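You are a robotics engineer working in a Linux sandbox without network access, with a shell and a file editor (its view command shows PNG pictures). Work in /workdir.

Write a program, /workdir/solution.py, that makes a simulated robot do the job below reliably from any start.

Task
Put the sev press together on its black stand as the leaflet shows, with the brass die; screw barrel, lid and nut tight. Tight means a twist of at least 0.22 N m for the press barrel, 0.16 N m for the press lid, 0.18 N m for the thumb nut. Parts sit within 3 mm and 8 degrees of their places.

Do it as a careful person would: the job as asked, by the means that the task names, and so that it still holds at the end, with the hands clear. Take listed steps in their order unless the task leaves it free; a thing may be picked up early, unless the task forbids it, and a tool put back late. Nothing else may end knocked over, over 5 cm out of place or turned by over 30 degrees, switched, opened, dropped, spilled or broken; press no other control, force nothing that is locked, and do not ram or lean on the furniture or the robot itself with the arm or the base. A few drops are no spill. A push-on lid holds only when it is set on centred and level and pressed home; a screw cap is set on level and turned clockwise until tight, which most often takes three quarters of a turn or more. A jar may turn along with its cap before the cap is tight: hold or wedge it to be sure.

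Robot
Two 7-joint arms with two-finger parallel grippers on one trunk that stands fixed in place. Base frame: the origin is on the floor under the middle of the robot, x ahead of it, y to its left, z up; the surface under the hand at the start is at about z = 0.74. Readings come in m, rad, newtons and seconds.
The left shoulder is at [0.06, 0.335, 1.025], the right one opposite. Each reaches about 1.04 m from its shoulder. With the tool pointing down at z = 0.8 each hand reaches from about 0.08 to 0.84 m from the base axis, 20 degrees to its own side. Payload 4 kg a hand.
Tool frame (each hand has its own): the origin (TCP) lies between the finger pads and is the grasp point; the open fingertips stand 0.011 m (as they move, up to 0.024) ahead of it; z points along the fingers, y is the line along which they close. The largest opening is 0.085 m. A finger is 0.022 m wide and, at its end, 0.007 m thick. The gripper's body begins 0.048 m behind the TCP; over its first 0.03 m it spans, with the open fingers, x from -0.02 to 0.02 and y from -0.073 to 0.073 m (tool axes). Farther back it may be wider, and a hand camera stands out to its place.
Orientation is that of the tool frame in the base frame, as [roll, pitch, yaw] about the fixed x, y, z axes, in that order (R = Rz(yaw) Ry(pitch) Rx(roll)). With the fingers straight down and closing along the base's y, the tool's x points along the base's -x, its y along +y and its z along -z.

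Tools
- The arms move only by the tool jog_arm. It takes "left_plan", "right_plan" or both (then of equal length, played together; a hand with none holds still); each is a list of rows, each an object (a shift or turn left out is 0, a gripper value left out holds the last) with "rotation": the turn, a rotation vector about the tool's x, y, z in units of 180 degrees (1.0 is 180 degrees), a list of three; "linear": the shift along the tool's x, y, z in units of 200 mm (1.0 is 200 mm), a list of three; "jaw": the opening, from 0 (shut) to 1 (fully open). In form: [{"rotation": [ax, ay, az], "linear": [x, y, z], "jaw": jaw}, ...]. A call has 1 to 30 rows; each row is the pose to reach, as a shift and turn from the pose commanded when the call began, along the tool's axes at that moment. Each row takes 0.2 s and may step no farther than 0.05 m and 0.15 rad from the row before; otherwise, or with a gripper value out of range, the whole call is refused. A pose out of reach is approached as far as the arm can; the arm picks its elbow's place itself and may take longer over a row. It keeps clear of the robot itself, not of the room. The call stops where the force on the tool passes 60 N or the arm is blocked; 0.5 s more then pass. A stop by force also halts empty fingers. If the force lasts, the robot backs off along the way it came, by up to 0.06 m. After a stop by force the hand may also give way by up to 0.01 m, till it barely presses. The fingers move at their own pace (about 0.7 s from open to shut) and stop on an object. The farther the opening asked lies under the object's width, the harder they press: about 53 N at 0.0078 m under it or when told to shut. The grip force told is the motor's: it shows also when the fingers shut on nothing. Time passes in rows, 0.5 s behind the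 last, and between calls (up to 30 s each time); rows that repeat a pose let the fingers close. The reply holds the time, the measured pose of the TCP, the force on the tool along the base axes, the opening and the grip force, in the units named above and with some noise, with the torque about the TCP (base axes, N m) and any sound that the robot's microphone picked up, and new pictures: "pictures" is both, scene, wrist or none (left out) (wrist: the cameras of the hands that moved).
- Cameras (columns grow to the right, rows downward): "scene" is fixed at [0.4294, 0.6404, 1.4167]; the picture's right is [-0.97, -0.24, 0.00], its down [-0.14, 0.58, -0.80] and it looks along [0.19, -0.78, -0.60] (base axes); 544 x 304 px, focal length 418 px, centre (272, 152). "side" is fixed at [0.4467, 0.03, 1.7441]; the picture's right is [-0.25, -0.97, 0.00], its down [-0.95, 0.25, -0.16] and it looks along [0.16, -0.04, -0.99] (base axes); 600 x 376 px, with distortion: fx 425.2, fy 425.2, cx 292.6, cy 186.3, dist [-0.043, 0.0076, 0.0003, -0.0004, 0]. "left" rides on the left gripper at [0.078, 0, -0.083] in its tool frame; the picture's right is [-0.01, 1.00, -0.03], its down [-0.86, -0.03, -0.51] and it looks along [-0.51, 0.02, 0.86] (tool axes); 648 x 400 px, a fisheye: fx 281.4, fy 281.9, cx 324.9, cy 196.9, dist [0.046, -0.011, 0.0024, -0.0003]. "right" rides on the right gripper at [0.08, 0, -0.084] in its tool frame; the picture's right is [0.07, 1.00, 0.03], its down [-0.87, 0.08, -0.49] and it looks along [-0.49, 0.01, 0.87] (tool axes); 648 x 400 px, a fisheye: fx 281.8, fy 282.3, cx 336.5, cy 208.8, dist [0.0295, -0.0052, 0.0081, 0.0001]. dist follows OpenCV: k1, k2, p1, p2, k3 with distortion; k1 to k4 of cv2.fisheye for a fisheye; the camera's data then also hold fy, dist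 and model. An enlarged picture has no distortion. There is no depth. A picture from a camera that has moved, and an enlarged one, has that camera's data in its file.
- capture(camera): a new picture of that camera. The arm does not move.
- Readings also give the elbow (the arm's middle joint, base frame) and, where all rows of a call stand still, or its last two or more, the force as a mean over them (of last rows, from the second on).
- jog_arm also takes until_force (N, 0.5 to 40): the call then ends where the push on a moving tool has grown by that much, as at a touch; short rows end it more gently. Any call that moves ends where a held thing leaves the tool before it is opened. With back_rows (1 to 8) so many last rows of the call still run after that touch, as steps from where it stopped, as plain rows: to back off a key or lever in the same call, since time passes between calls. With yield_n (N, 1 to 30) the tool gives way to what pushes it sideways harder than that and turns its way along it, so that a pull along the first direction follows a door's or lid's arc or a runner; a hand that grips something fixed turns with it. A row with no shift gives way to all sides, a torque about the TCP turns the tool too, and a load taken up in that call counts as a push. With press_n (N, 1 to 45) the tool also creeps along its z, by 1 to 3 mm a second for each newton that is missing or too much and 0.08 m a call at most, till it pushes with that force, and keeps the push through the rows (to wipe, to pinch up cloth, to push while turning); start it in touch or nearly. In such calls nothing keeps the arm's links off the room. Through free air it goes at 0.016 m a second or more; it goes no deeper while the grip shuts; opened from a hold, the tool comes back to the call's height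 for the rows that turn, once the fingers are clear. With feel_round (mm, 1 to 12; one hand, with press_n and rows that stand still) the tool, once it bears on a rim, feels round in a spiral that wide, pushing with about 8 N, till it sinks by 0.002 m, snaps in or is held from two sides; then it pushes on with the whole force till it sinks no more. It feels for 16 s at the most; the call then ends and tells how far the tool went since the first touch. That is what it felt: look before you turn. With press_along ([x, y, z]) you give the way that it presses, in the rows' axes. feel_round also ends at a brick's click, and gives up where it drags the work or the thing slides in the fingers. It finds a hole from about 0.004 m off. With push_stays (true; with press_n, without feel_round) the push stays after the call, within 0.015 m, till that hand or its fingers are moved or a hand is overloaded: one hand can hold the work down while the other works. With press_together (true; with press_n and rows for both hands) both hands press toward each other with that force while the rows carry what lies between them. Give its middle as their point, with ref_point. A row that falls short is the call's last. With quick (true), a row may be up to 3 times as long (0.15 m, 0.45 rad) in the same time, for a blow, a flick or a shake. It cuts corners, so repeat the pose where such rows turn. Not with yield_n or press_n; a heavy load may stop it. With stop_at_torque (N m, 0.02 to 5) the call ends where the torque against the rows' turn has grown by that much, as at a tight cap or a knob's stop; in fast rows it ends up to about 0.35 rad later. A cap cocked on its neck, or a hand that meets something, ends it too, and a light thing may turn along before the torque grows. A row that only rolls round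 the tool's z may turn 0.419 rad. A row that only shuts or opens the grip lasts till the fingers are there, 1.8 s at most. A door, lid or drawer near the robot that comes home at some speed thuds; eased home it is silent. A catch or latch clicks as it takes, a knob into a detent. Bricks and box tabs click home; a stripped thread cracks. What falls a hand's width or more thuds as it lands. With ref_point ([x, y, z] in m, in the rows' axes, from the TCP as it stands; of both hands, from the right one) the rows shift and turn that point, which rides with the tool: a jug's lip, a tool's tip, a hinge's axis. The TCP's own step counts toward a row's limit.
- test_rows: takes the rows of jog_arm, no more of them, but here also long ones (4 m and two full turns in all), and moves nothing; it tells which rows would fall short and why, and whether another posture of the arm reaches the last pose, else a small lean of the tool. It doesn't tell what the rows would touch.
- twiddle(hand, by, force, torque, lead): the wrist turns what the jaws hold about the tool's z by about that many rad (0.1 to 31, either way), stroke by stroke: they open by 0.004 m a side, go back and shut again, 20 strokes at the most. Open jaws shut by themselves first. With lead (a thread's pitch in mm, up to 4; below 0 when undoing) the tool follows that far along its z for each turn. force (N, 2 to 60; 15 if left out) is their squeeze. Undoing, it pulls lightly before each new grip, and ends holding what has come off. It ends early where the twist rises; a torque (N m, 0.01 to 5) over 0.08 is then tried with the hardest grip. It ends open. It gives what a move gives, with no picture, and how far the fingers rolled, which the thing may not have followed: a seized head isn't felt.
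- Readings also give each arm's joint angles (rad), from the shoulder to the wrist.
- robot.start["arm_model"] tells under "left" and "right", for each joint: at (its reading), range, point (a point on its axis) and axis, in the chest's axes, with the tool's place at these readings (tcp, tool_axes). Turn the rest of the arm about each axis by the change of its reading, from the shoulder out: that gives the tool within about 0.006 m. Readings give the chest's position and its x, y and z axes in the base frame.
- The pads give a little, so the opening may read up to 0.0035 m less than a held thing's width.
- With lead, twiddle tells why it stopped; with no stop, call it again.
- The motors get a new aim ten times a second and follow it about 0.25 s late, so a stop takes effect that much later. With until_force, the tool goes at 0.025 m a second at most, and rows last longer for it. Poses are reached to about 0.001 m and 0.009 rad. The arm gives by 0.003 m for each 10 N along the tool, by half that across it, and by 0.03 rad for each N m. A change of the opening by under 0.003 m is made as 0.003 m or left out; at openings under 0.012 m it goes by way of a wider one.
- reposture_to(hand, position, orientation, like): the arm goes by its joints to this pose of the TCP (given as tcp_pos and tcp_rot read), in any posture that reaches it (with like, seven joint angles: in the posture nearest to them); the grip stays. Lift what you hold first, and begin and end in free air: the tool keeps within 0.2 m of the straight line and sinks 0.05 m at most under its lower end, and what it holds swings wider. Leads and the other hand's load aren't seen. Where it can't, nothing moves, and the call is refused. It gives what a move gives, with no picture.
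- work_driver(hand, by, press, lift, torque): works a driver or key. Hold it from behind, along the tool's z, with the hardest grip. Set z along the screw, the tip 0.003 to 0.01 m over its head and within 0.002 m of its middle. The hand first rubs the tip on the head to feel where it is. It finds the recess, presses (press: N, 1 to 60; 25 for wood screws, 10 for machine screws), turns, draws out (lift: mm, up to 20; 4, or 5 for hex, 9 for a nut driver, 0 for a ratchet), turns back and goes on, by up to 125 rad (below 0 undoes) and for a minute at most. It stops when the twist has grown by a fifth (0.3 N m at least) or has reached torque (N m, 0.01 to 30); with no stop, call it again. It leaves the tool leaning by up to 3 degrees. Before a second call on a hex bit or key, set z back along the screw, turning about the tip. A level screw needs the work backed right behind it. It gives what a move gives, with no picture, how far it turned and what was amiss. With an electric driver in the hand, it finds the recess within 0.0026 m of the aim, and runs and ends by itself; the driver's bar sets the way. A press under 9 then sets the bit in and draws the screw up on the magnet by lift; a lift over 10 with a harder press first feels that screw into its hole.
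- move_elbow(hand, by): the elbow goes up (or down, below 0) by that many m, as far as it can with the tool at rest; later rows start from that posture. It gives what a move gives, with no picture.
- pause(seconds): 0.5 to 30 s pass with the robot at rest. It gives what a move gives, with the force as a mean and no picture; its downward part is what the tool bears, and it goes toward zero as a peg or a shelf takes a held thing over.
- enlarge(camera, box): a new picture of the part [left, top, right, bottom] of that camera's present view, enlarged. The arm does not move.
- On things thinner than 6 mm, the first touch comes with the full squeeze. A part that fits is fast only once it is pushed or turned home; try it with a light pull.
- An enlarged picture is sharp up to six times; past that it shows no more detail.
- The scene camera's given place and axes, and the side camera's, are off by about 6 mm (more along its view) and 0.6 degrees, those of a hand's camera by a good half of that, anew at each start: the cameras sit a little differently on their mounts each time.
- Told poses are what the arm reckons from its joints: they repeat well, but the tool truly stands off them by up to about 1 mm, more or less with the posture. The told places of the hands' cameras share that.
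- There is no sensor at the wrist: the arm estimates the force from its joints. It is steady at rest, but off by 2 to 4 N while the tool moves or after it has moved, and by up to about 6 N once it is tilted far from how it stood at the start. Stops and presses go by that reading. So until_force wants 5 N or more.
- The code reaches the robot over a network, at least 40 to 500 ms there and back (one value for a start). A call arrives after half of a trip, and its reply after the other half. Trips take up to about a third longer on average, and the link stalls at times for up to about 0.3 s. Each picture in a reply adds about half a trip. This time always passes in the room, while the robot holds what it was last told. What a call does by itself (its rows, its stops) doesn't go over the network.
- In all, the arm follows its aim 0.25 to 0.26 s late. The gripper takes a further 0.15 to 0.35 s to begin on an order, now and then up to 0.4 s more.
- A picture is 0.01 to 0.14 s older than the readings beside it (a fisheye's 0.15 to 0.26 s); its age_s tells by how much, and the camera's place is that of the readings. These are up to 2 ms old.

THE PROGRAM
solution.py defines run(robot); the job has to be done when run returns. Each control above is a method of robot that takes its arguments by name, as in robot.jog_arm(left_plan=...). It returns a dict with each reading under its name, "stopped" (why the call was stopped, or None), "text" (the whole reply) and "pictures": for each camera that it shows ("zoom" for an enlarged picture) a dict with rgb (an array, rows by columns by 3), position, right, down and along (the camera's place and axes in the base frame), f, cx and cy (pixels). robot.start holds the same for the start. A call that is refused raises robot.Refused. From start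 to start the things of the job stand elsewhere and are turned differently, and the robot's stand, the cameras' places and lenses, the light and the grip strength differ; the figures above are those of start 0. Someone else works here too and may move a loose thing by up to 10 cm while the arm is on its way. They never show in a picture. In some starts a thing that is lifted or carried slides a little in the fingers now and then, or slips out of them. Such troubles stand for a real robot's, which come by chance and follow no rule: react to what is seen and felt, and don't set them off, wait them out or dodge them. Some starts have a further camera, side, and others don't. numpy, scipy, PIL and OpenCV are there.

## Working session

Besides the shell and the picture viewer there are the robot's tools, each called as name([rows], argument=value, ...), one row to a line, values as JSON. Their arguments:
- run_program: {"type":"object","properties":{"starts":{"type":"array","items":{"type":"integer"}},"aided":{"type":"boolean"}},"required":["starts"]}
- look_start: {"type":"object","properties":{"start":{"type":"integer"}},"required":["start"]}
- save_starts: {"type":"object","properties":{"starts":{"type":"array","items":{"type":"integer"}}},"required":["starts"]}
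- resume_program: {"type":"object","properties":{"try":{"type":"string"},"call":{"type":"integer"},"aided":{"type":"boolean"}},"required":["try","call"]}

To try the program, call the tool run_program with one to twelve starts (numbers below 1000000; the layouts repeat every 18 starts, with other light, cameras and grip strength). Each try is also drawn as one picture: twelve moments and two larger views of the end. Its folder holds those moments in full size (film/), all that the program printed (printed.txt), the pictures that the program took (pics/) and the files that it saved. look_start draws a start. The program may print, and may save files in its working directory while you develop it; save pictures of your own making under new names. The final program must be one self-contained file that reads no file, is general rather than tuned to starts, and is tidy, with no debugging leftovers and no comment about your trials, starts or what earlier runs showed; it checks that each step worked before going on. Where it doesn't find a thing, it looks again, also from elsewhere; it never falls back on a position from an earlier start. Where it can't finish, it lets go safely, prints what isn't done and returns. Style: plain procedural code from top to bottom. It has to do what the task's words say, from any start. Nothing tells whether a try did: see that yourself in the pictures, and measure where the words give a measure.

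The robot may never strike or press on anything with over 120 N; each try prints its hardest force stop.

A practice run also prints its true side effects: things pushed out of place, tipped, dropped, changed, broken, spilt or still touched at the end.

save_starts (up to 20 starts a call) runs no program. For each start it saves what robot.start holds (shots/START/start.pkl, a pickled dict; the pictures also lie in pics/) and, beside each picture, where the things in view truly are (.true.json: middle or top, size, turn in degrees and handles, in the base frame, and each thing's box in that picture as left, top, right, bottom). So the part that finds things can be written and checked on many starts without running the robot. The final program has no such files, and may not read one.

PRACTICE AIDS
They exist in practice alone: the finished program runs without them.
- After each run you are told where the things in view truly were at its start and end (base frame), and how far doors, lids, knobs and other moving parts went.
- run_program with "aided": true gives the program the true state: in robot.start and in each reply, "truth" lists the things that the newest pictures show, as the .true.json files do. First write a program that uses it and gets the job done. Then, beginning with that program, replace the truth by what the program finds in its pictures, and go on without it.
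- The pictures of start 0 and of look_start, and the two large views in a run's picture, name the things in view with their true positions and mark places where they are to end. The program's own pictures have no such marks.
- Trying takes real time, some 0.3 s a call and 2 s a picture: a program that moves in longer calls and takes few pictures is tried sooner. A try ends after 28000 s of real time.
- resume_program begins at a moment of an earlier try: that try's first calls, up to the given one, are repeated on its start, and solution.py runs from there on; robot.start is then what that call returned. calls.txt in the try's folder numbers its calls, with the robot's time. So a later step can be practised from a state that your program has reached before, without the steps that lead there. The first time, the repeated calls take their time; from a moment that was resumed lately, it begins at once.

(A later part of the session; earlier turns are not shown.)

```bash
cd /workdir && cat src/c_shapes.py src/d_room.py src/e_find.py
```

```text
# ---------------------------------------------------------------- shapes, and fitting them to pictures
# Round things are given by their section: (radius, height above the foot) in mm.

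SECTIONS = {
    "neck": [(18.9, 0), (26.2, 3.2)],
    "die": [(0, 0), (22.5, 0), (22.5, 11), (19.8, 11), (19.8, 2), (0, 2)],
    "ring": [(23.4, 0), (26.7, 0), (26.7, 8), (23.4, 8)],
    "barrel": [(28, 0), (30.6, 0), (30.6, 20), (25.2, 24), (25.2, 119), (22.5, 119), (22.5, 19), (28, 19)],
    "plunger": [(0, 0), (21.6, 0), (21.6, 10.5), (5.9, 10.5), (5.9, 125), (4, 126), (4, 154.5), (3, 156), (0, 156)],
    "stud": [(0, 143), (4, 143), (4, 154.5), (3, 156), (0, 156)],
    "lid": [(26, 0), (29.4, 0), (29.4, 18), (6.7, 18), (6.7, 14), (26, 14)],
    "buffer": [(7.4, 0), (12.9, 0), (12.9, 14), (7.4, 14)],
    "washer": [(4.7, 0), (11.9, 0), (11.9, 2), (4.7, 2)],
    "nut": [(4.5, 0), (13.7, 0), (13.7, 12), (4.5, 12)],
}
# Other things are given by chains of straight edges, in mm. The pads are in the tool's frame.
CHAINS = {
    "handle": [[(11, 60, 14), (-11, 60, 14), (-11, -60, 14), (11, -60, 14), (11, 60, 14)],
               [(4.7, 4.7, 18), (-4.7, 4.7, 18), (-4.7, -4.7, 18), (4.7, -4.7, 18), (4.7, 4.7, 18)]],
    "rest": [[(20, 20, 3), (-20, 20, 3), (-20, -20, 3), (20, -20, 3), (20, 20, 3)],
             [(12, 3.8, 14), (17.6, 3.8, 14), (17.6, -3.8, 14), (12, -3.8, 14)],
             [(-12, 3.8, 14), (-17.6, 3.8, 14), (-17.6, -3.8, 14), (-12, -3.8, 14)]],
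    "plate": [[(54, 69, 8), (-54, 69, 8), (-54, -69, 8), (54, -69, 8), (54, 69, 8)]],
    "pads": [np.multiply(chain, [1, side, 1]) for side in (1, -1) for chain in (
        [(11, 42.6, -26.2), (11, 49.4, -26.2), (11, 49.4, 11)], [(9.8, 42.6, 9.4), (9.8, 49.4, 9.4)],
        [(11, 42.6, 11), (-11, 42.6, 11), (-11, 42.6, -26.2)])],
}
NECK = 0.079   # from the table up to the ledge in the neck
LOOSE = [0.004, 0.004, 0.004, 0.001, 0.001, 0.05]


def height_of(name):
    return max(corner[-1] for corner in SECTIONS.get(name) or CHAINS[name][-1]) / 1000


def outline(name, eye):
    """Points on those edges of a thing that show from the eye, and the edges' directions (its own frame)."""
    points, directions = [], []
    for chain in CHAINS.get(name, []):
        for start, end in zip(np.array(chain[:-1]) / 1000, np.array(chain[1:]) / 1000):
            share = np.linspace(0.15, 0.85, 10 + int(np.linalg.norm(end - start) / 0.005))[:, None]
            points.append(start + share * (end - start))
            directions.append((end - start) / np.linalg.norm(end - start) + 0 * share)
    if points:
        return np.vstack(points), np.vstack(directions)
    section = np.array(SECTIONS[name]) / 1000
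    for (radius, height), (next_radius, next_height) in zip(section, np.roll(section, -1, 0)):
        if radius == 0:
            continue
        angle = np.linspace(0, 2 * np.pi, 24 + int(radius * 1200), endpoint=False)
        points.append(np.column_stack([radius * np.cos(angle), radius * np.sin(angle), height + 0 * angle]))
        directions.append(np.column_stack([-np.sin(angle), np.cos(angle), 0 * angle]))
        if radius == next_radius and next_height > height + 0.01 and np.hypot(*eye[:2]) > max(2 * radius, 0.3 * abs(eye[2])):
            for sign in (1, -1):
                side = toward(np.arctan2(eye[1], eye[0]) + sign * np.arccos(radius / np.hypot(*eye[:2])))
                heights = np.arange(height + 0.002, next_height - 0.001, 0.003)[:, None]
                points.append(radius * side + heights * UP)
                directions.append(UP + 0 * heights)
    points, directions = np.vstack(points), np.vstack(directions)
    solid = cv2.fillPoly(np.zeros((900, 200), np.uint8), [np.round(section * 5000 + [0, 50]).astype(np.int32)], 255)
    rays = (eye - points) / np.linalg.norm(eye - points, axis=1)[:, None]
    ways = points[:, None] + rays[:, None] * np.arange(0.001, 0.12, 0.001)[:, None]
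    cells = np.dstack([np.hypot(ways[..., 0], ways[..., 1]), ways[..., 2]]) * 5000 + [0, 50]
    shown = read_at(cv2.erode(solid, None), cells).max(1) < 128
    return points[shown], directions[shown]


def outline_in(view, name, place, turn):
    """A thing's outline in a view: points in its own frame, their pixels, and the edges' normals there."""
    own, directions = outline(name, turn.T @ (view.eye - place))
    pixels = project(view, place + own @ turn.T)
    along = project(view, place + (own + directions * 1e-4) @ turn.T) - pixels
    normals = along[:, ::-1] * [1, -1] / (np.linalg.norm(along, axis=1)[:, None] + 1e-12)
    clear = read_at(view.clear, pixels[None])[0] > 0.5
    return own[clear], pixels[clear], normals[clear]


def edge_scores(view, name, place, turn, shifts, blur=0.0):
    """How well a thing's outline lies on the edges of a view (0 to 1), for each of some shifts."""
    own, _, normals = outline_in(view, name, place, turn)
    if len(own) < 12:
        return np.zeros(len(shifts))
    size = round(blur * view.lens["f"] / np.linalg.norm(place - view.eye))
    if size not in view.edges:
        crest = view.slope / (cv2.dilate(view.slope, disc(2)) + 1e-9)
        view.edges[size] = cv2.GaussianBlur(view.edges[0] * crest[..., None] ** 2, (0, 0), size)
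    seen = read_at(view.edges[size], project(view, place + own @ turn.T + np.asarray(shifts)[:, None]))
    doubled = np.column_stack([normals[:, 0] ** 2 - normals[:, 1] ** 2, 2 * normals[:, 0] * normals[:, 1]])
    return (seen * doubled).sum(2).mean(1)


def level_shifts(reach, spacing):
    ticks = np.arange(-round(reach / spacing), round(reach / spacing) + 1) * spacing
    return np.array([[x, y, 0] for x in ticks for y in ticks if np.hypot(x, y) <= reach * 1.01])


def nearest_edges(view, name, place, turn, window):
    """For each point of an outline, the strongest edge close by: point, pixel, normal and weight (1/px)."""
    own, pixels, normals = outline_in(view, name, place, turn)
    if not len(own):
        return own, pixels, normals, np.zeros(0)
    per_metre = view.lens["f"] / np.linalg.norm(place + own @ turn.T - view.eye, axis=1)
    share = np.linspace(-1, 1, 41)
    probes = pixels[:, None] + normals[:, None] * (np.maximum(window * per_metre, 1.5)[:, None] * share)[..., None]
    across = read_at(view.du, probes) * normals[:, None, :1] + read_at(view.dv, probes) * normals[:, None, 1:]
    strength = np.linalg.norm(across, axis=2) / view.grain
    peaks = (strength == ndimage.maximum_filter1d(strength, 3, axis=1)) & (abs(share) < 1)
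    merit = peaks * strength / (strength + 8) * np.exp(-share ** 2)
    rows, best = np.arange(len(own)), merit.argmax(1)
    weights = np.clip((strength * peaks)[rows, best] / 6 - 0.3, 0, 1)
    return own, probes[rows, best], normals, weights / np.maximum(per_metre * window / 4, 0.3)


def fit_shape(views, name, place, turn, slack, frame, windows):
    """Fits a thing's place and axes to the edges; slack is how far each shift and turn may well be off."""
    middle = UP * height_of(name) / 2

    def moved(change):
        new_turn = Rotation.from_rotvec(frame @ (change[3:] * slack[3:])).as_matrix() @ turn
        return place + frame @ (change[:3] * slack[:3]) + (turn - new_turn) @ middle, new_turn

    def misfit(change, found):
        new_place, new_turn = moved(change)
        off = np.concatenate([((project(view, new_place + own @ new_turn.T) - pixels) * normals).sum(1) * weights
                              for view, (own, pixels, normals, weights) in zip(views, found)])
        return np.r_[0.4 * np.sign(off) * np.sqrt(np.log1p(off ** 2)), change]

    change = np.zeros(6)
    for window in windows:
        found = [nearest_edges(view, name, *moved(change), window) for view in views]
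        change = least_squares(misfit, change, args=(found,), max_nfev=15).x
    place, turn = moved(change)
    score = np.mean([edge_scores(view, name, place, turn, [np.zeros(3)]) for view in views])
    return SimpleNamespace(name=name, place=place, turn=turn, score=score)


def locate(views, name, place, turn, reach, slack, twists=(0,), depth=0.0, frame=LEVEL, seeds=4):
    """Searches for a thing along a frame's x and y, round its z, and in depth, and fits it."""
    spacing = max(reach / 10, 0.0004)
    sight = (views[0].eye - place) / np.linalg.norm(views[0].eye - place)
    shifts = np.vstack([level_shifts(reach, spacing) @ frame.T + sight * rise
                        for rise in np.arange(-depth, depth + 1e-6, 0.004)])
    middle = turn[:, 2] * height_of(name) / 2
    tries = [(place + middle - twist @ middle, twist @ turn)
             for twist in Rotation.from_rotvec(np.outer(twists, frame[:, 2])).as_matrix()]
    scores = np.array([sum(edge_scores(view, name, *start, shifts, spacing / 2) for view in views) for start in tries])
    fits = []
    for _ in range(seeds):
        which, shift = np.unravel_index(scores.argmax(), scores.shape)
        fits.append(fit_shape(views, name, tries[which][0] + shifts[shift], tries[which][1], np.array(slack), frame,
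                              (spacing + 0.0008, 0.001, 0.0006)))
        scores[:, np.linalg.norm(np.cross(shifts - shifts[shift], sight), axis=1) < 1.6 * spacing] = -np.inf
    return max(fits, key=lambda fit: fit.score)


# ---------------------------------------------------------------- room for the hands

CELL = 0.002
CORNER = np.array([0.1, -0.7])
GRID = np.dstack([*np.meshgrid(CORNER[0] + CELL * np.arange(520), CORNER[1] + CELL * np.arange(760), indexing="ij"),
                  np.zeros((520, 760))])
COARSE = GRID[2::5, 2::5]
LEVELS = np.array([2, 11, 19, 28, 40, 55, 72, 85, 110, 135, 160, 180, 200, 220, 235, 250, 900]) / 1000


def tip(gap):
    """How far the fingertips stand ahead of the TCP."""
    return np.interp(gap, [0, 0.025, 0.045, 0.06, 0.07, 0.085], [0.024, 0.0233, 0.0214, 0.0184, 0.0158, 0.0105])


def finger_boxes(gap):
    """Boxes round the fingers and the palm: half the width in x, then the ranges of y and z."""
    end, inner = tip(gap), gap / 2
    boxes = [(0.011, inner, inner + 0.007, end - 0.038, end),
             (0.008, inner + 0.007, inner + 0.015, end - 0.045, end - 0.018),
             (0.019, inner + 0.002, inner + 0.031, end - 0.062, end - 0.042),
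             (0.019, inner * 0.6, inner * 0.5 + 0.05, -0.062, end - 0.062),
             (0.02, 0, 0.064 + gap * 0.1, -0.085, -0.052)]
    return boxes + [(x, -y1, -y0, z0, z1) for x, y0, y1, z0, z1 in boxes]


def box_points(x0, x1, y0, y1, z0, z1, spacing):
    ticks = [np.linspace(low, high, int((high - low) / spacing) + 2) for low, high in ((x0, x1), (y0, y1), (z0, z1))]
    points = np.stack(np.meshgrid(*ticks, indexing="ij"), -1)
    skin = np.ones(points.shape[:3], bool)
    skin[1:-1, 1:-1, 1:-1] = False
    return points[skin]


def tube_points(radius, z0, z1, spacing):
    angle, z = np.meshgrid(np.arange(0, 2 * np.pi, spacing / radius), np.linspace(z0, z1, int((z1 - z0) / spacing) + 2))
    return np.stack([radius * np.cos(angle), radius * np.sin(angle), z], -1).reshape(-1, 3)


def hand_points(gap):
    """Points on the fingers, the wrist and the cameras, in the tool's frame."""
    fingers = [box_points(-box[0], *box, 0.009 if box[4] > -0.01 else 0.016) for box in finger_boxes(gap)]
    return np.vstack(fingers + [tube_points(0.041, -0.14, -0.08, 0.02), tube_points(0.048, -0.36, -0.14, 0.03),
                                box_points(0.066, 0.105, -0.018, 0.018, -0.118, -0.075, 0.02),
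                                box_points(-0.061, -0.04, -0.03, 0.03, -0.125, -0.074, 0.02),
                                box_points(0.04, 0.085, -0.047, 0.047, -0.19, -0.135, 0.03)])


def body_points(name):
    """Points on a part, in its own frame."""
    if name == "handle":
        return box_points(-0.011, 0.011, -0.06, 0.06, 0, 0.018, 0.012)
    section = np.array(SECTIONS[name]) / 1000
    return np.vstack([tube_points(max(radius, next_radius), height, next_height, 0.012)
                      for (radius, height), (next_radius, next_height) in zip(section, section[1:]) if next_height > height])


def fine(coarse):
    return cv2.resize(coarse.astype(np.float32), GRID.shape[1::-1])


def outside(offsets, size, twist, radius=None):
    """How far some offsets from its middle lie outside a rectangle with round corners."""
    radius = radius or min(size) / 2
    beyond = np.maximum(abs(offsets @ spin(twist))[..., :2] - np.array(size) / 2 + radius, 0)
    return np.hypot(beyond[..., 0], beyond[..., 1]) - radius


def off_plate(points):
    return outside(points - S.stand, (0.138, 0.108), S.long_side, 0.001)


def carve(views):
    """How high things may be at the most: no bare table shows through them in any view."""
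    heights, solid = np.zeros(GRID.shape[:2]), np.ones(GRID.shape[:2], bool)
    for low, high in zip(LEVELS, LEVELS[1:]):
        for view in views:
            solid &= read_at(view.bare * view.clear, fine(project(view, COARSE + UP * (S.table + low)))) < 0.5
        heights[solid] = high
    return heights


def map_room(built, without=None):
    """Maps how far each place is from the things that reach each level."""
    heights = S.heights * (off_plate(GRID) > 0.01)
    if without:
        heights *= off_part(without) > (0.028 if on_rest(without) else 0.016)
    rows = np.arange(len(heights))[:, None] * CELL
    behind_bare = rows - np.maximum.accumulate(np.where(heights == 0, rows, -9), axis=0)
    heights = np.minimum(heights, 0.03 + 1.8 * behind_bare) * (behind_bare < 9)   # the leaflets lean back
    heights[:, ndimage.maximum_filter1d((S.heights > 0).all(0), 71)] = LEVELS[-1]   # walls, and room for the elbow
    for part in S.lying.values():
        if not without or part.name != without.name:
            off, top = off_part(part), part.stance[1] + min(part.stance[1], height_of(part.name) / 2 + 0.02)
            if part.name == "plunger" and part.stance[0] == 0:
                off += 0.013
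            heights = np.maximum(heights, top * (off < 0))
    offsets = GRID - S.stand
    from_axis = np.hypot(offsets[..., 0], offsets[..., 1])
    for shown, off, top in ((True, off_plate(GRID), 0.01), (True, from_axis - 0.037, 0.071), (True, from_axis - 0.027, 0.084),
                            (True, outside(offsets, (0.122, 0.028), S.long_side, 0.001), 0.071),
                            ("barrel" in built, from_axis - 0.03, 0.196), ("plunger" in built, from_axis - 0.013, 0.247),
                            ("handle" in built, outside(offsets, (0.124, 0.026), S.handle), 0.233)):
        heights = np.maximum(heights, shown * top * (off < 0))
    S.room = np.dstack([cv2.distanceTransform((heights <= level).astype(np.uint8), cv2.DIST_L2, 5) * CELL
                        for level in LEVELS[:-1]])


def placed(pose, points):
    return pose[:3] + points @ axes(*pose[3:]).T


def clearance(pose, points):
    """How far some points that ride with a tool stay from the things on the table."""
    points = placed(pose, points)
    rows, columns = np.clip(np.round((points[:, :2] - CORNER) / CELL), 0, np.array(GRID.shape[:2]) - 1).astype(int).T
    above = np.maximum(points[:, 2:] - S.table - LEVELS[1:], 0)
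    return np.sqrt((S.room[rows, columns] ** 2 + above ** 2).min())


def route(hand, start, goal, points):
    """Row poses for a way that goes up, across and down, no higher than the things between ask for."""
    way = np.array([start] + steps(start, [goal], 0.03))
    for pose in way:
        pose[2] += max(S.table + 0.035 - placed(pose, points)[:, 2].min(), 0)
        while clearance(within_reach(hand, pose), points) < 0.02 and pose[2] < S.table + 0.42:
            pose[2] += 0.01
    heights = ndimage.maximum_filter1d(way[:, 2], 3)
    way[:, 2] = np.minimum(np.maximum.accumulate(heights), np.maximum.accumulate(heights[::-1])[::-1])
    return steps(start, [within_reach(hand, pose) for pose in steps(start, [*way, goal])[:-1]] + [goal, goal])


def riding(hand, gap):
    """Points on a hand and on what it holds."""
    hold = S.holds.get(hand)
    return np.vstack([hand_points(gap), load_points(hold)]) if hold else hand_points(gap)


def travel(hand, goal, gap=None):
    """Goes to a pose, over whatever lies between."""
    reply = play({hand: route(hand, pose_of(hand), goal, riding(hand, max(gap or 0, gap_of(hand))))}, gap)
    if reply["stopped"]:
        raise Trouble(f"the {hand} arm was stopped on its way: {reply['stopped']}")
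    if np.linalg.norm(tool(hand)[0] - goal[:3]) > 0.004 or np.abs(tool(hand)[1] - axes(*goal[3:])).max() > 0.03:
        note("SHORT", (tool(hand)[0] - goal[:3]) * 1000, np.abs(tool(hand)[1] - axes(*goal[3:])).max(), goal, stretch(hand, goal), S.read[hand + "_joint angles"])


def park(hand):
    """Takes a hand out of the way, and untwists its arm if need be."""
    if np.linalg.norm(pose_of(hand) - rest_pose(hand)) > 0.01:
        if S.wide:
            play({hand: route(hand, pose_of(hand), rest_pose(hand), riding(hand, gap_of(hand)))})
        joints, elbow = S.read[hand + "_joint angles"], S.read[hand + "_elbow"] - S.shoulder[hand]
        elbow_out = elbow @ toward(bearing(hand, rest_pose(hand)) + SIDE[hand] * QUARTER)
        if not S.wide or not -0.15 < elbow_out < 0.02 or max(abs(joints[4]), abs(joints[6])) > 1.4 or joints[5] < 0:
            straighten(hand)
            note("straighten", hand, elbow_out, joints, S.read[hand + "_elbow"])


# ---------------------------------------------------------------- finding things

SURVEY_SHIFTS = [(0, 0), (-0.08, 0.02), (0.03, 0.08)]


def survey(shift):
    """Both hands look down on the table from four places each."""
    for hand in HANDS:
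        park(hand)
    views = []
    for x, y in ((0.5, 0.31), (0.69, 0.11), (0.69, 0.3), (0.5, 0.11)):
        ways = {}
        for hand, across in zip(HANDS, (y, y - 0.38)):
            pose = np.array([x + shift[0], S.middle + across + shift[1], S.table + 0.31, 0, 0.4, 0])
            ways[hand] = steps(pose_of(hand), [within_reach(hand, pose)] * 2)
        reply = play(ways, FULL_GAP, pictures="wrist")
        if reply["stopped"]:
            raise Trouble("the arms were stopped while looking: " + reply["stopped"])
        views += [wide_view(hand, reply) for hand in HANDS]
    for view in views:
        mark_table(view)
    return views


def from_above(views, rate, height):
    """A map of the table with a rating of the colours seen at some height, steep views counting most."""
    total, weights = 0, 1e-9
    points = COARSE + UP * (S.table + height)
    for view in views:
        pixels = fine(project(view, points))
        steep = (view.eye[2] - points[..., 2]) / np.linalg.norm(view.eye - points, axis=2)
        weight = read_at(view.clear, pixels) * fine(steep ** 12)
        total, weights = total + weight * read_at(rate(view), pixels), weights + weight
    return (total / weights).astype(np.float32)


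def peaks(image, apart, count):
    """The places of the highest peaks of a map."""
    rows, columns = np.nonzero((image == cv2.dilate(image, disc(apart / CELL))) & (image > 0.02))
    order = np.argsort(-image[rows, columns])[:count]
    return GRID[rows[order], columns[order]] + UP * S.table


def steepest(views, point, count):
    """The views that look most nearly straight down on a point, with no finger in the way."""
    patch = point + level_shifts(0.02, 0.01)[None]
    clear = [view for view in views if read_at(view.clear, project(view, patch)).mean() > 0.9]
    return sorted(clear, key=lambda view: np.linalg.norm(view.eye - point))[:count]


def ramp(value, low, high):
    return np.clip((value - low) / (high - low), 0, 1)


def black(view):
    light, red, yellow = cv2.split(view.colour)
    return ramp(light, -0.3, -0.55) * ramp(np.hypot(red, yellow), 0.35, 0.2)


def find_stand(views):
    """The middle of the stand's neck and the heading of the stand's long side, or None."""
    dark = from_above(views, black, 0.008)
    rating = 1.8 * cv2.blur(dark, (55, 55)) - 1.8 * cv2.blur(dark, (95, 95))
    found = []
    for spot in peaks(rating, 0.06, 3):
        near = steepest(views, spot + UP * NECK, 4)
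        if len(near) > 1:
            found += [(locate(near, "neck", spot + UP * (NECK + rise), LEVEL, 0.018, LOOSE), near)
                      for rise in (-0.012, -0.006, 0, 0.006, 0.012)]
    if not found:
        return None
    neck, near = max(found, key=lambda fit: fit[0].score)
    plate = locate(near, "plate", neck.place - UP * NECK, LEVEL, 0.01, LOOSE, np.arange(-1.57, 1.57, 0.04))
    note("stand", neck.place, neck.score, plate.score)
    return (neck.place, twist_of(plate.turn) + QUARTER) if min(neck.score, plate.score) > 0.3 else None


def fit_mount(pad_view, neck_views, neck):
    """How a camera really sits on its hand, and where the neck is for that arm; None if they don't show."""
    still = [0.004, 0.004, 0.01, 0.003, 0.003, 0.003]
    slack = np.array([0.004, 0.003, 0.006, 0.006, 0.006, 0.006])
    pad_view.clear[:] = 1

    def misfit(values, found):
        out = [values[:6]]
        for view, (own, pixels, normals, weights) in found:
            points = view.tool[0] + own @ view.tool[1].T if view is pad_view else neck + values[6:] / 1000 + own
            off = project(view, points, mounted(view, values[:6] * slack)) - pixels
            out.append((off * normals).sum(1) * weights * (0.5 if view is pad_view else 0.25))
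        return np.concatenate(out)

    values = np.zeros(9)
    for reach, depth in ((0.014, 0.024), (0.003, 0)):
        pads = locate([pad_view], "pads", *pad_view.tool, reach, still, depth=depth)
        necks = [locate([view], "neck", neck + values[6:] / 1000, LEVEL, reach, still, depth=depth) for view in neck_views]
        least = max(0.85 * max(fit.score for fit in necks), 0.5)
        note("mount scores", np.array([fit.score for fit in [pads] + necks]))
        found = [(view, nearest_edges(view, fit.name, fit.place, fit.turn, 0.0006))
                 for view, fit in zip([pad_view] + neck_views, [pads] + necks) if fit.score > (0.5 if fit is pads else least)]
        if len(found) < 4:
            return None
        values = least_squares(misfit, values, args=(found,), loss="soft_l1").x
        for view in [pad_view] + neck_views:
            view.eye, view.axes = mounted(view, values[:6] * slack)
    return values[:6] * slack, neck + values[6:] / 1000
```

```bash
cd /workdir && cat src/f_parts.py src/g_plan.py
```

```text
# ---------------------------------------------------------------- finding the parts

def brass(view):
    _, red, yellow = cv2.split(view.colour)
    return ramp(yellow - abs(red), 0.03, 0.2)


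def reddish(view):
    _, red, yellow = cv2.split(view.colour)
    return ramp(red - 0.6 * abs(yellow), 0.04, 0.14)


def plain(view):
    light, red, yellow = cv2.split(view.colour)
    return (1 - view.bare) * ramp(light, -0.6, -0.3) * ramp(np.hypot(red, yellow), 0.2, 0.1)


# For each part: its colour, and the ways it may rest, the usual one first. Such a stance is the
# tilt about the part's y, the height of its middle, and its size seen from above along x and y.
LOOKS = {
    "die": (brass, [(0, 0.0055, 0.045, 0.045), (np.pi, 0.0055, 0.045, 0.045), (QUARTER, 0.0225, 0.014, 0.045)]),
    "ring": (reddish, [(0, 0.004, 0.056, 0.056)]),
    "barrel": (plain, [(1.625, 0.0283, 0.125, 0.056), (0, 0.0595, 0.062, 0.062)]),
    "plunger": (plain, [(0, 0.078, 0.044, 0.044), (1.69, 0.0133, 0.16, 0.018)]),
    "lid": (brass, [(0, 0.009, 0.059, 0.059), (np.pi, 0.009, 0.059, 0.059), (QUARTER, 0.0294, 0.02, 0.059)]),
    "buffer": (black, [(0, 0.007, 0.026, 0.026), (QUARTER, 0.0129, 0.016, 0.026)]),
    "handle": (reddish, [(0, 0.009, 0.024, 0.122), (QUARTER, 0.011, 0.02, 0.122)]),
    "washer": (plain, [(0, 0.015, 0.024, 0.024), (0, 0.001, 0.024, 0.024)]),
    "nut": (brass, [(0, 0.006, 0.028, 0.028), (QUARTER, 0.0137, 0.014, 0.028)]),
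}


def middle_of(part):
    return part.place + part.turn[:, 2] * height_of(part.name) / 2


def span_of(name):
    return max(LOOKS[name][1][0][2:])


def twist_of(turn):
    return np.arctan2(-turn[0, 1], turn[1, 1])


def off_part(part):
    return outside(GRID - middle_of(part), part.stance[2:], twist_of(part.turn))


def on_rest(part):
    return part.stance == LOOKS["washer"][1][0]


def colour_share(views, part):
    """How much of a part's outline has the colour that it should have."""
    shares = []
    for view in views:
        pixels = outline_in(view, part.name, part.place, part.turn)[1]
        rating = cv2.dilate(LOOKS[part.name][0](view), disc(1.5))
        shares.append(read_at(rating, pixels[None]).mean() if len(pixels) else 0)
    return np.mean(shares)


def fit_stance(views, name, stance, spot, twist, reach, twists):
    """Fits a part that rests on the table, or on the stand's plate, round a spot."""
    turn = spin(twist) @ tilted(stance[0])
    middle = np.r_[spot[:2], S.table + stance[1] + 0.008 * (off_plate(spot) < 0)]
    askew = 0.05 if off_plate(spot) < max(stance[2:]) / 2 else 0.003
    part = locate(views, name, middle - turn[:, 2] * height_of(name) / 2, turn, reach,
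                  [0.004, 0.004, 0.0007 + 0.04 * askew, askew, askew, 0.05], twists if stance[2] != stance[3] else [0])
    part.stance = stance
    return part


def candidates(views, name, stance):
    """Things that may be this part in this stance."""
    colour, (tilt, height, *size) = LOOKS[name][0], stance
    taken = (S.heights > 0).astype(np.uint8)
    large = cv2.morphologyEx(taken * (off_plate(GRID) > 0), cv2.MORPH_OPEN, np.ones((85, 85)))
    seen = from_above(views, colour, height if height < 0.07 else 0.01) * (taken > large)
    offsets = GRID[:101, :101] - GRID[50, 50]
    twists = np.arange(0, np.pi, 0.1) if size[0] != size[1] else [0]
    ratings = []
    for twist in twists:
        off = outside(offsets, size, twist)
        body, surround = off < 0, abs(off - 0.007) < 0.004
        ratings.append(cv2.filter2D(seen, -1, body / body.sum() - surround / surround.sum()))
    found = []
    count = (4 if len(twists) > 1 else 7) * (2 if colour is plain else 1)
    for spot in peaks(np.max(ratings, 0) * (1 - cv2.dilate(large, disc(6))), 0.025, count):
        row, column = np.round((spot[:2] - CORNER) / CELL).astype(int)
        twist = twists[np.argmax([rating[row, column] for rating in ratings])]
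        near = steepest(views, spot, 4)
        if near and all(np.hypot(*(spot - place)[:2]) > 0.02 for place in S.foreign):
            part = fit_stance(near, name, stance, spot, twist, 0.012, np.add.outer([0, np.pi], np.linspace(-0.14, 0.14, 5)))
            part.merit = part.score * ramp(colour_share(near, part), 0.4, 0.9)
            found += [part] * int(part.merit > 0.08)
    return sorted(found, key=lambda part: -part.merit)


def look_round(shift):
    """Surveys the table anew, with the tall parts that still lie on it."""
    views = survey(shift)
    S.heights = carve(views)
    S.lying = {name: part for name in ("barrel", "plunger") if name not in S.built
               for part in candidates(views, name, LOOKS[name][1][0])[:1]}
    map_room(S.built)
    return views


def look_closely(hand, point, radius, distance):
    """Two enlarged pictures of a point, from above and at a slant."""
    views, points = [], hand_points(FULL_GAP)
    steep = [(0, 0, lean) for lean in (0.5, 0.3, 0.1)]
    slanted = [(-0.5, 0, 0.7), (-0.4, 0, 0.45), (0, 0.45, 0.5), (0, -0.45, 0.5), (0.2, 0.4, 0.15), (0.2, -0.4, 0.15)]
    for choices in (steep, slanted):
        poses = [viewpoint(hand, point + spin(heading) @ [ahead, aside, 1] * distance, heading, lean)
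                 for heading in bearing(hand, point) + SIDE[hand] * np.array([0, 0.7]) for ahead, aside, lean in choices]
        costs = [0.05 * rank + min(strain(hand, pose), 3) + min(crowding(clearance(pose, points)), 9)
                 + sum(5 * (np.linalg.norm(placed(pose, camera_on(hand)) - view.eye) < 0.3 * distance) for view in views)
                 for rank, pose in enumerate(poses)]
        travel(hand, poses[np.argmin(costs)], FULL_GAP)
        views.append(close_view(hand, point, radius))
    return views


def inspect(guess):
    """Looks closely at what may be a part. Returns the part in the stance that fits best, or None."""
    name, middle = guess.name, middle_of(guess)
    hand = "left" if middle[1] > 0 else "right"
    park(OTHER[hand])
    distance = S.table + (0.42 if np.hypot(*(middle - S.stand)[:2]) < 0.2 and S.built else 0.34) - middle[2]
    views = look_closely(hand, middle, max(*guess.stance[2:], height_of(name) / 2) / 2 + 0.022, distance)
    fits = []
    for stance in LOOKS[name][1]:
        twists = np.add.outer([0, np.pi], np.linspace(-0.12, 0.12, 9)) if stance == guess.stance else np.arange(0, 6.28, 0.15)
        fits.append(fit_stance(views, name, stance, middle, twist_of(guess.turn), 0.012, twists))
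    part = max(fits, key=lambda fit: (fit.score - 0.3) * len(outline_in(views[1], name, fit.place, fit.turn)[0]))
    if on_rest(part):
        rest = locate(views, "rest", part.place - UP * 0.014, LEVEL, 0.003, LOOSE, np.arange(0, np.pi, 0.03))
        part.turn, part.score = rest.turn, min(part.score, rest.score + 0.2)
        note("rest", rest.score)
    note("inspect", name, np.array([fit.score for fit in fits]), part.stance[0], middle_of(part), twist_of(part.turn))
    return part if part.score > PARTS[name].sure else None


def find(name):
    for shift in SURVEY_SHIFTS:
        views = look_round(shift)
        found = candidates(views, name, LOOKS[name][1][0])
        if shift != SURVEY_SHIFTS[0] or not found or found[0].merit < PARTS[name].sure:
            found += [part for stance in LOOKS[name][1][1:] for part in candidates(views, name, stance)]
        for guess in sorted(found, key=lambda part: -part.merit)[:3]:
            note("guess", name, guess.stance[0], middle_of(guess), guess.score, guess.merit)
            part = inspect(guess)
            if part:
                return part
    raise Lost(f"the {name} is nowhere to be seen")


# ---------------------------------------------------------------- choosing grips

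def kind_of(width, squeeze, corner, entry, rest, home, pitch, lean, sure, guide):
    sizes = dict(width=width, squeeze=squeeze, corner=corner, entry=entry, rest=rest, home=home, pitch=pitch)
    return SimpleNamespace(**{key: value / 1000 for key, value in sizes.items()}, lean=lean, sure=sure, guide=guide)


# In the leaflet's order. In mm: the width in the grip, the squeeze, the height of the pads' lowest
# corner over the part's foot; the foot's height over the table where the part meets the press, where
# it comes to rest and where it is home; the thread's pitch. Then the best lean, the score of a fit
# that can be trusted, and the thing by which the part is aimed.
PARTS = {
    "die": kind_of(45, 3.5, 4.5, 82, 79, 79, 0, 0.3, 0.55, "neck"),
    "ring": kind_of(6, 3.5, 3, 90, 82, 82, 0, 0, 0.55, "die"),
    "barrel": kind_of(51, 8, 80, 90, 78, 71, 3, 0.45, 0.3, None),
    "plunger": kind_of(12, 7, 106, 190, 90, 90, 0, 0.55, 0.45, "barrel"),
    "lid": kind_of(59, 6, 3, 246, 185, 178, 3, 0.55, 0.55, "stud"),
    "buffer": kind_of(25.6, 2.5, 2, 246, 196, 196, 0, 0.45, 0.42, "stud"),
    "handle": kind_of(22, 6, 2.5, 246, 215, 215, 0, 0.6, 0.55, "stud"),
    "washer": kind_of(24, 4, -5, 246, 233, 233, 0, 0.45, 0.65, "stud"),
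    "nut": kind_of(28, 6, 3, 246, 242.5, 235, 1.25, 0.5, 0.48, "stud"),
}
OFF_CENTRE = {"ring": 0.0237}   # the soft ring is held by its wall
LET_FALL = {"ring": 0.005, "washer": 0.006}   # the fingers keep these from going all the way down
OFF_BEARING = np.arange(-2.4, 2.41, 0.2)
HOVER = 0.03
NUDGES = [toward(2.4 * k) * (0.001 + 0.00015 * k) for k in range(9)]


def open_gap(name):
    return PARTS[name].width + (0.018 if name in ("ring", "barrel", "plunger") else 0.01)


def stands(part):
    return part.turn[2, 2] > 0.7


def pads_on(point, floor, width, heading, lean, roll=0.0):
    """The pose with the pads on a point, or as far above it as keeps them over a floor."""
    turn = axes(heading, lean, roll)
    lowest = point[2] - abs(turn[2]) @ [0.011, width / 2 + 0.016, 0.012]
    return np.r_[point - turn[:, 2] * (tip(width) - 0.012) + UP * max(floor - lowest, 0), heading, lean, roll]


def grasp_pose(part, *angles):
    kind = PARTS[part.name]
    if stands(part):
        point = part.place + part.turn[:, 2] * kind.corner - axes(*angles)[:, 1] * OFF_CENTRE.get(part.name, 0)
        return pads_on(point, max(point[2], S.table + 0.0003), kind.width, *angles)
    point = part.place + part.turn[:, 2] * max(kind.corner, height_of(part.name) / 2)
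    return pads_on(point, middle_of(part)[2] - part.stance[1] + 0.002, kind.width, *angles)


def hold_of(part, place, turn):
    """How a part lies in a hand: its middle in the tool's frame, and the lean at which it stands upright."""
    axis = turn.T @ part.turn[:, 2]
    if abs(axis[1]) > 0.7:
        axis = turn[2]
    return SimpleNamespace(name=part.name, middle=turn.T @ (middle_of(part) - place), lean=np.arctan2(axis[0], -axis[2]))


def load_at(hold, place, turn):
    """The foot and axes of a held part."""
    own = turn @ axes(-QUARTER, hold.lean).T
    return place + turn @ hold.middle - own[:, 2] * height_of(hold.name) / 2, own


def load_points(hold):
    foot, own = load_at(hold, np.zeros(3), LEVEL)
    return foot + body_points(hold.name) @ own.T


def pose_with(hold, middle, *angles):
    """The pose that brings a held part's middle to a place."""
    return np.r_[middle - axes(*angles) @ hold.middle, angles]


def upright_at(hold, foot, heading):
    return pose_with(hold, foot + UP * height_of(hold.name) / 2, heading, hold.lean, 0)


def crowding(room):
    return np.inf if room < 0.002 else 5000 * max(0.02 - room, 0) ** 2


def table_cost(hand, pose, points):
    """How poor a pose close to the table is."""
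    cost = strain(hand, shifted(pose, UP * HOVER))
    if cost == np.inf or placed(pose, points[points[:, 2] < -0.012])[:, 2].min() < S.table + 0.006:
        return np.inf
    return cost + crowding(clearance(pose, points)) + abs(pose[1] - S.shoulder[hand][1])


def grasps(part):
    """All ways to take a part from where it lies, as (cost, hand, pose)."""
    points, twist, found = hand_points(open_gap(part.name)), twist_of(part.turn), []
    for hand in HANDS:
        headings, rolls = bearing(hand, part.place) + OFF_BEARING, [0]
        if part.name == "handle":
            headings = [twist - QUARTER, twist + QUARTER]
        elif abs(part.turn[2, 2]) < 0.7:
            headings, rolls = [twist, twist + np.pi], [0, -0.25, 0.25, -0.5, 0.5] if part.name == "barrel" else [0]
        elif on_rest(part):
            headings = headings[abs(np.sin(headings - twist)) < 0.45]
        for heading in headings:
            for lean in np.arange(-0.8, 1.06, 0.1):
                for roll in rolls:
                    pose = grasp_pose(part, outward(hand, part.place, heading), lean, roll)
                    cost = table_cost(hand, pose, points) + 2 * abs(roll)
                    if part.name == "washer":
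                        cost += 2 * np.sin(heading - twist) ** 2 if on_rest(part) else 20 * abs(lean)
                    found += [(cost, hand, pose)] * int(cost < np.inf)
    return sorted(found, key=lambda grasp: grasp[0])


def ends_on_press(hand, hold):
    """Poses with a held part over the press, as (cost, pose)."""
    kind, points = PARTS[hold.name], hand_points(open_gap(hold.name))
    if not (abs(hold.lean) < 1.7 if hold.name == "barrel" else -0.01 < hold.lean < 0.8):
        return []
    ends = []
    for heading in bearing(hand, S.stand) + OFF_BEARING:
        high, low = (upright_at(hold, S.axis[hand] + UP * height, heading) for height in (kind.entry + HOVER, kind.rest))
        cost = max(strain(hand, high), strain(hand, low)) + (1.5 if kind.lean else 8) * abs(abs(hold.lean) - kind.lean)
        if hold.name == "handle":
            cost += strain(hand, swung(low, S.axis[hand], -SIDE[hand] * 1.8))
        if cost < np.inf:
            ends.append((cost + crowding(clearance(low, points[points[:, 2] < -0.07])), high))
    return ends


def ends_on_table(hand, hold, stance):
    """Poses with a held part on a free spot of the table, a step nearer to its usual stance."""
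    stances = LOOKS[hold.name][1]
    tilt, height = stances[-1 if stance[0] == np.pi or hold.name == "washer" else 0][:2]
    angles = [(hold.lean + tilt, 0), (hold.lean - tilt, 0)]
    if hold.name == "handle" and stance[0]:
        angles, height = [(hold.lean, 1), (hold.lean, -1)], 0.03
    handy = np.linalg.norm(GRID[..., :2] - [S.stand[0] - 0.2, SIDE[hand] * 0.12], axis=2)
    spot = GRID.reshape(-1, 3)[np.argmax(np.minimum(S.room[..., 0], 0.12) - 0.25 * handy - (S.heights > 0))]
    points = hand_points(open_gap(hold.name))
    poses = [pose_with(hold, spot + UP * (S.table + height), heading, *angle)
             for heading in bearing(hand, spot) + OFF_BEARING[::2] for angle in angles]
    return [(table_cost(hand, pose, points) + (hold.name == "barrel") * abs(np.cos(pose[3])), pose) for pose in poses]


def plan(part, onto_press):
    """The best way to take a part and bring it onto the press or to a free spot: hand, grasp and end pose."""
    map_room(S.built, part)
    options, best_end = [], {}
    for cost, hand, pose in grasps(part):
        hold = hold_of(part, pose[:3], axes(*pose[3:]))
        key = hand, round(hold.lean, 1)
        if key not in best_end:
            ends = ends_on_press(hand, hold) if onto_press else ends_on_table(hand, hold, part.stance)
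            best_end[key] = min(ends, key=lambda end: end[0], default=(np.inf, None))
        if best_end[key][0] < np.inf:
            options.append((cost + best_end[key][0], hand, pose, hold, best_end[key][1]))
    for cost, hand, pose, hold, end in sorted(options, key=lambda option: option[0])[:12]:
        points = hand_points(open_gap(part.name))
        there = route(hand, pose_of(hand), pose, points)
        onward = route(hand, pose, end, np.vstack([points, load_points(hold)]))
        room = min(clearance(passed, points) for passed in there + onward)
        note("plan", part.name, onto_press, hand, cost, pose, end, room)
        if room >= 0.002:
            park(OTHER[hand])
            if can_follow(hand, there) and can_follow(hand, there + onward):
                return hand, pose, end
    return None
```

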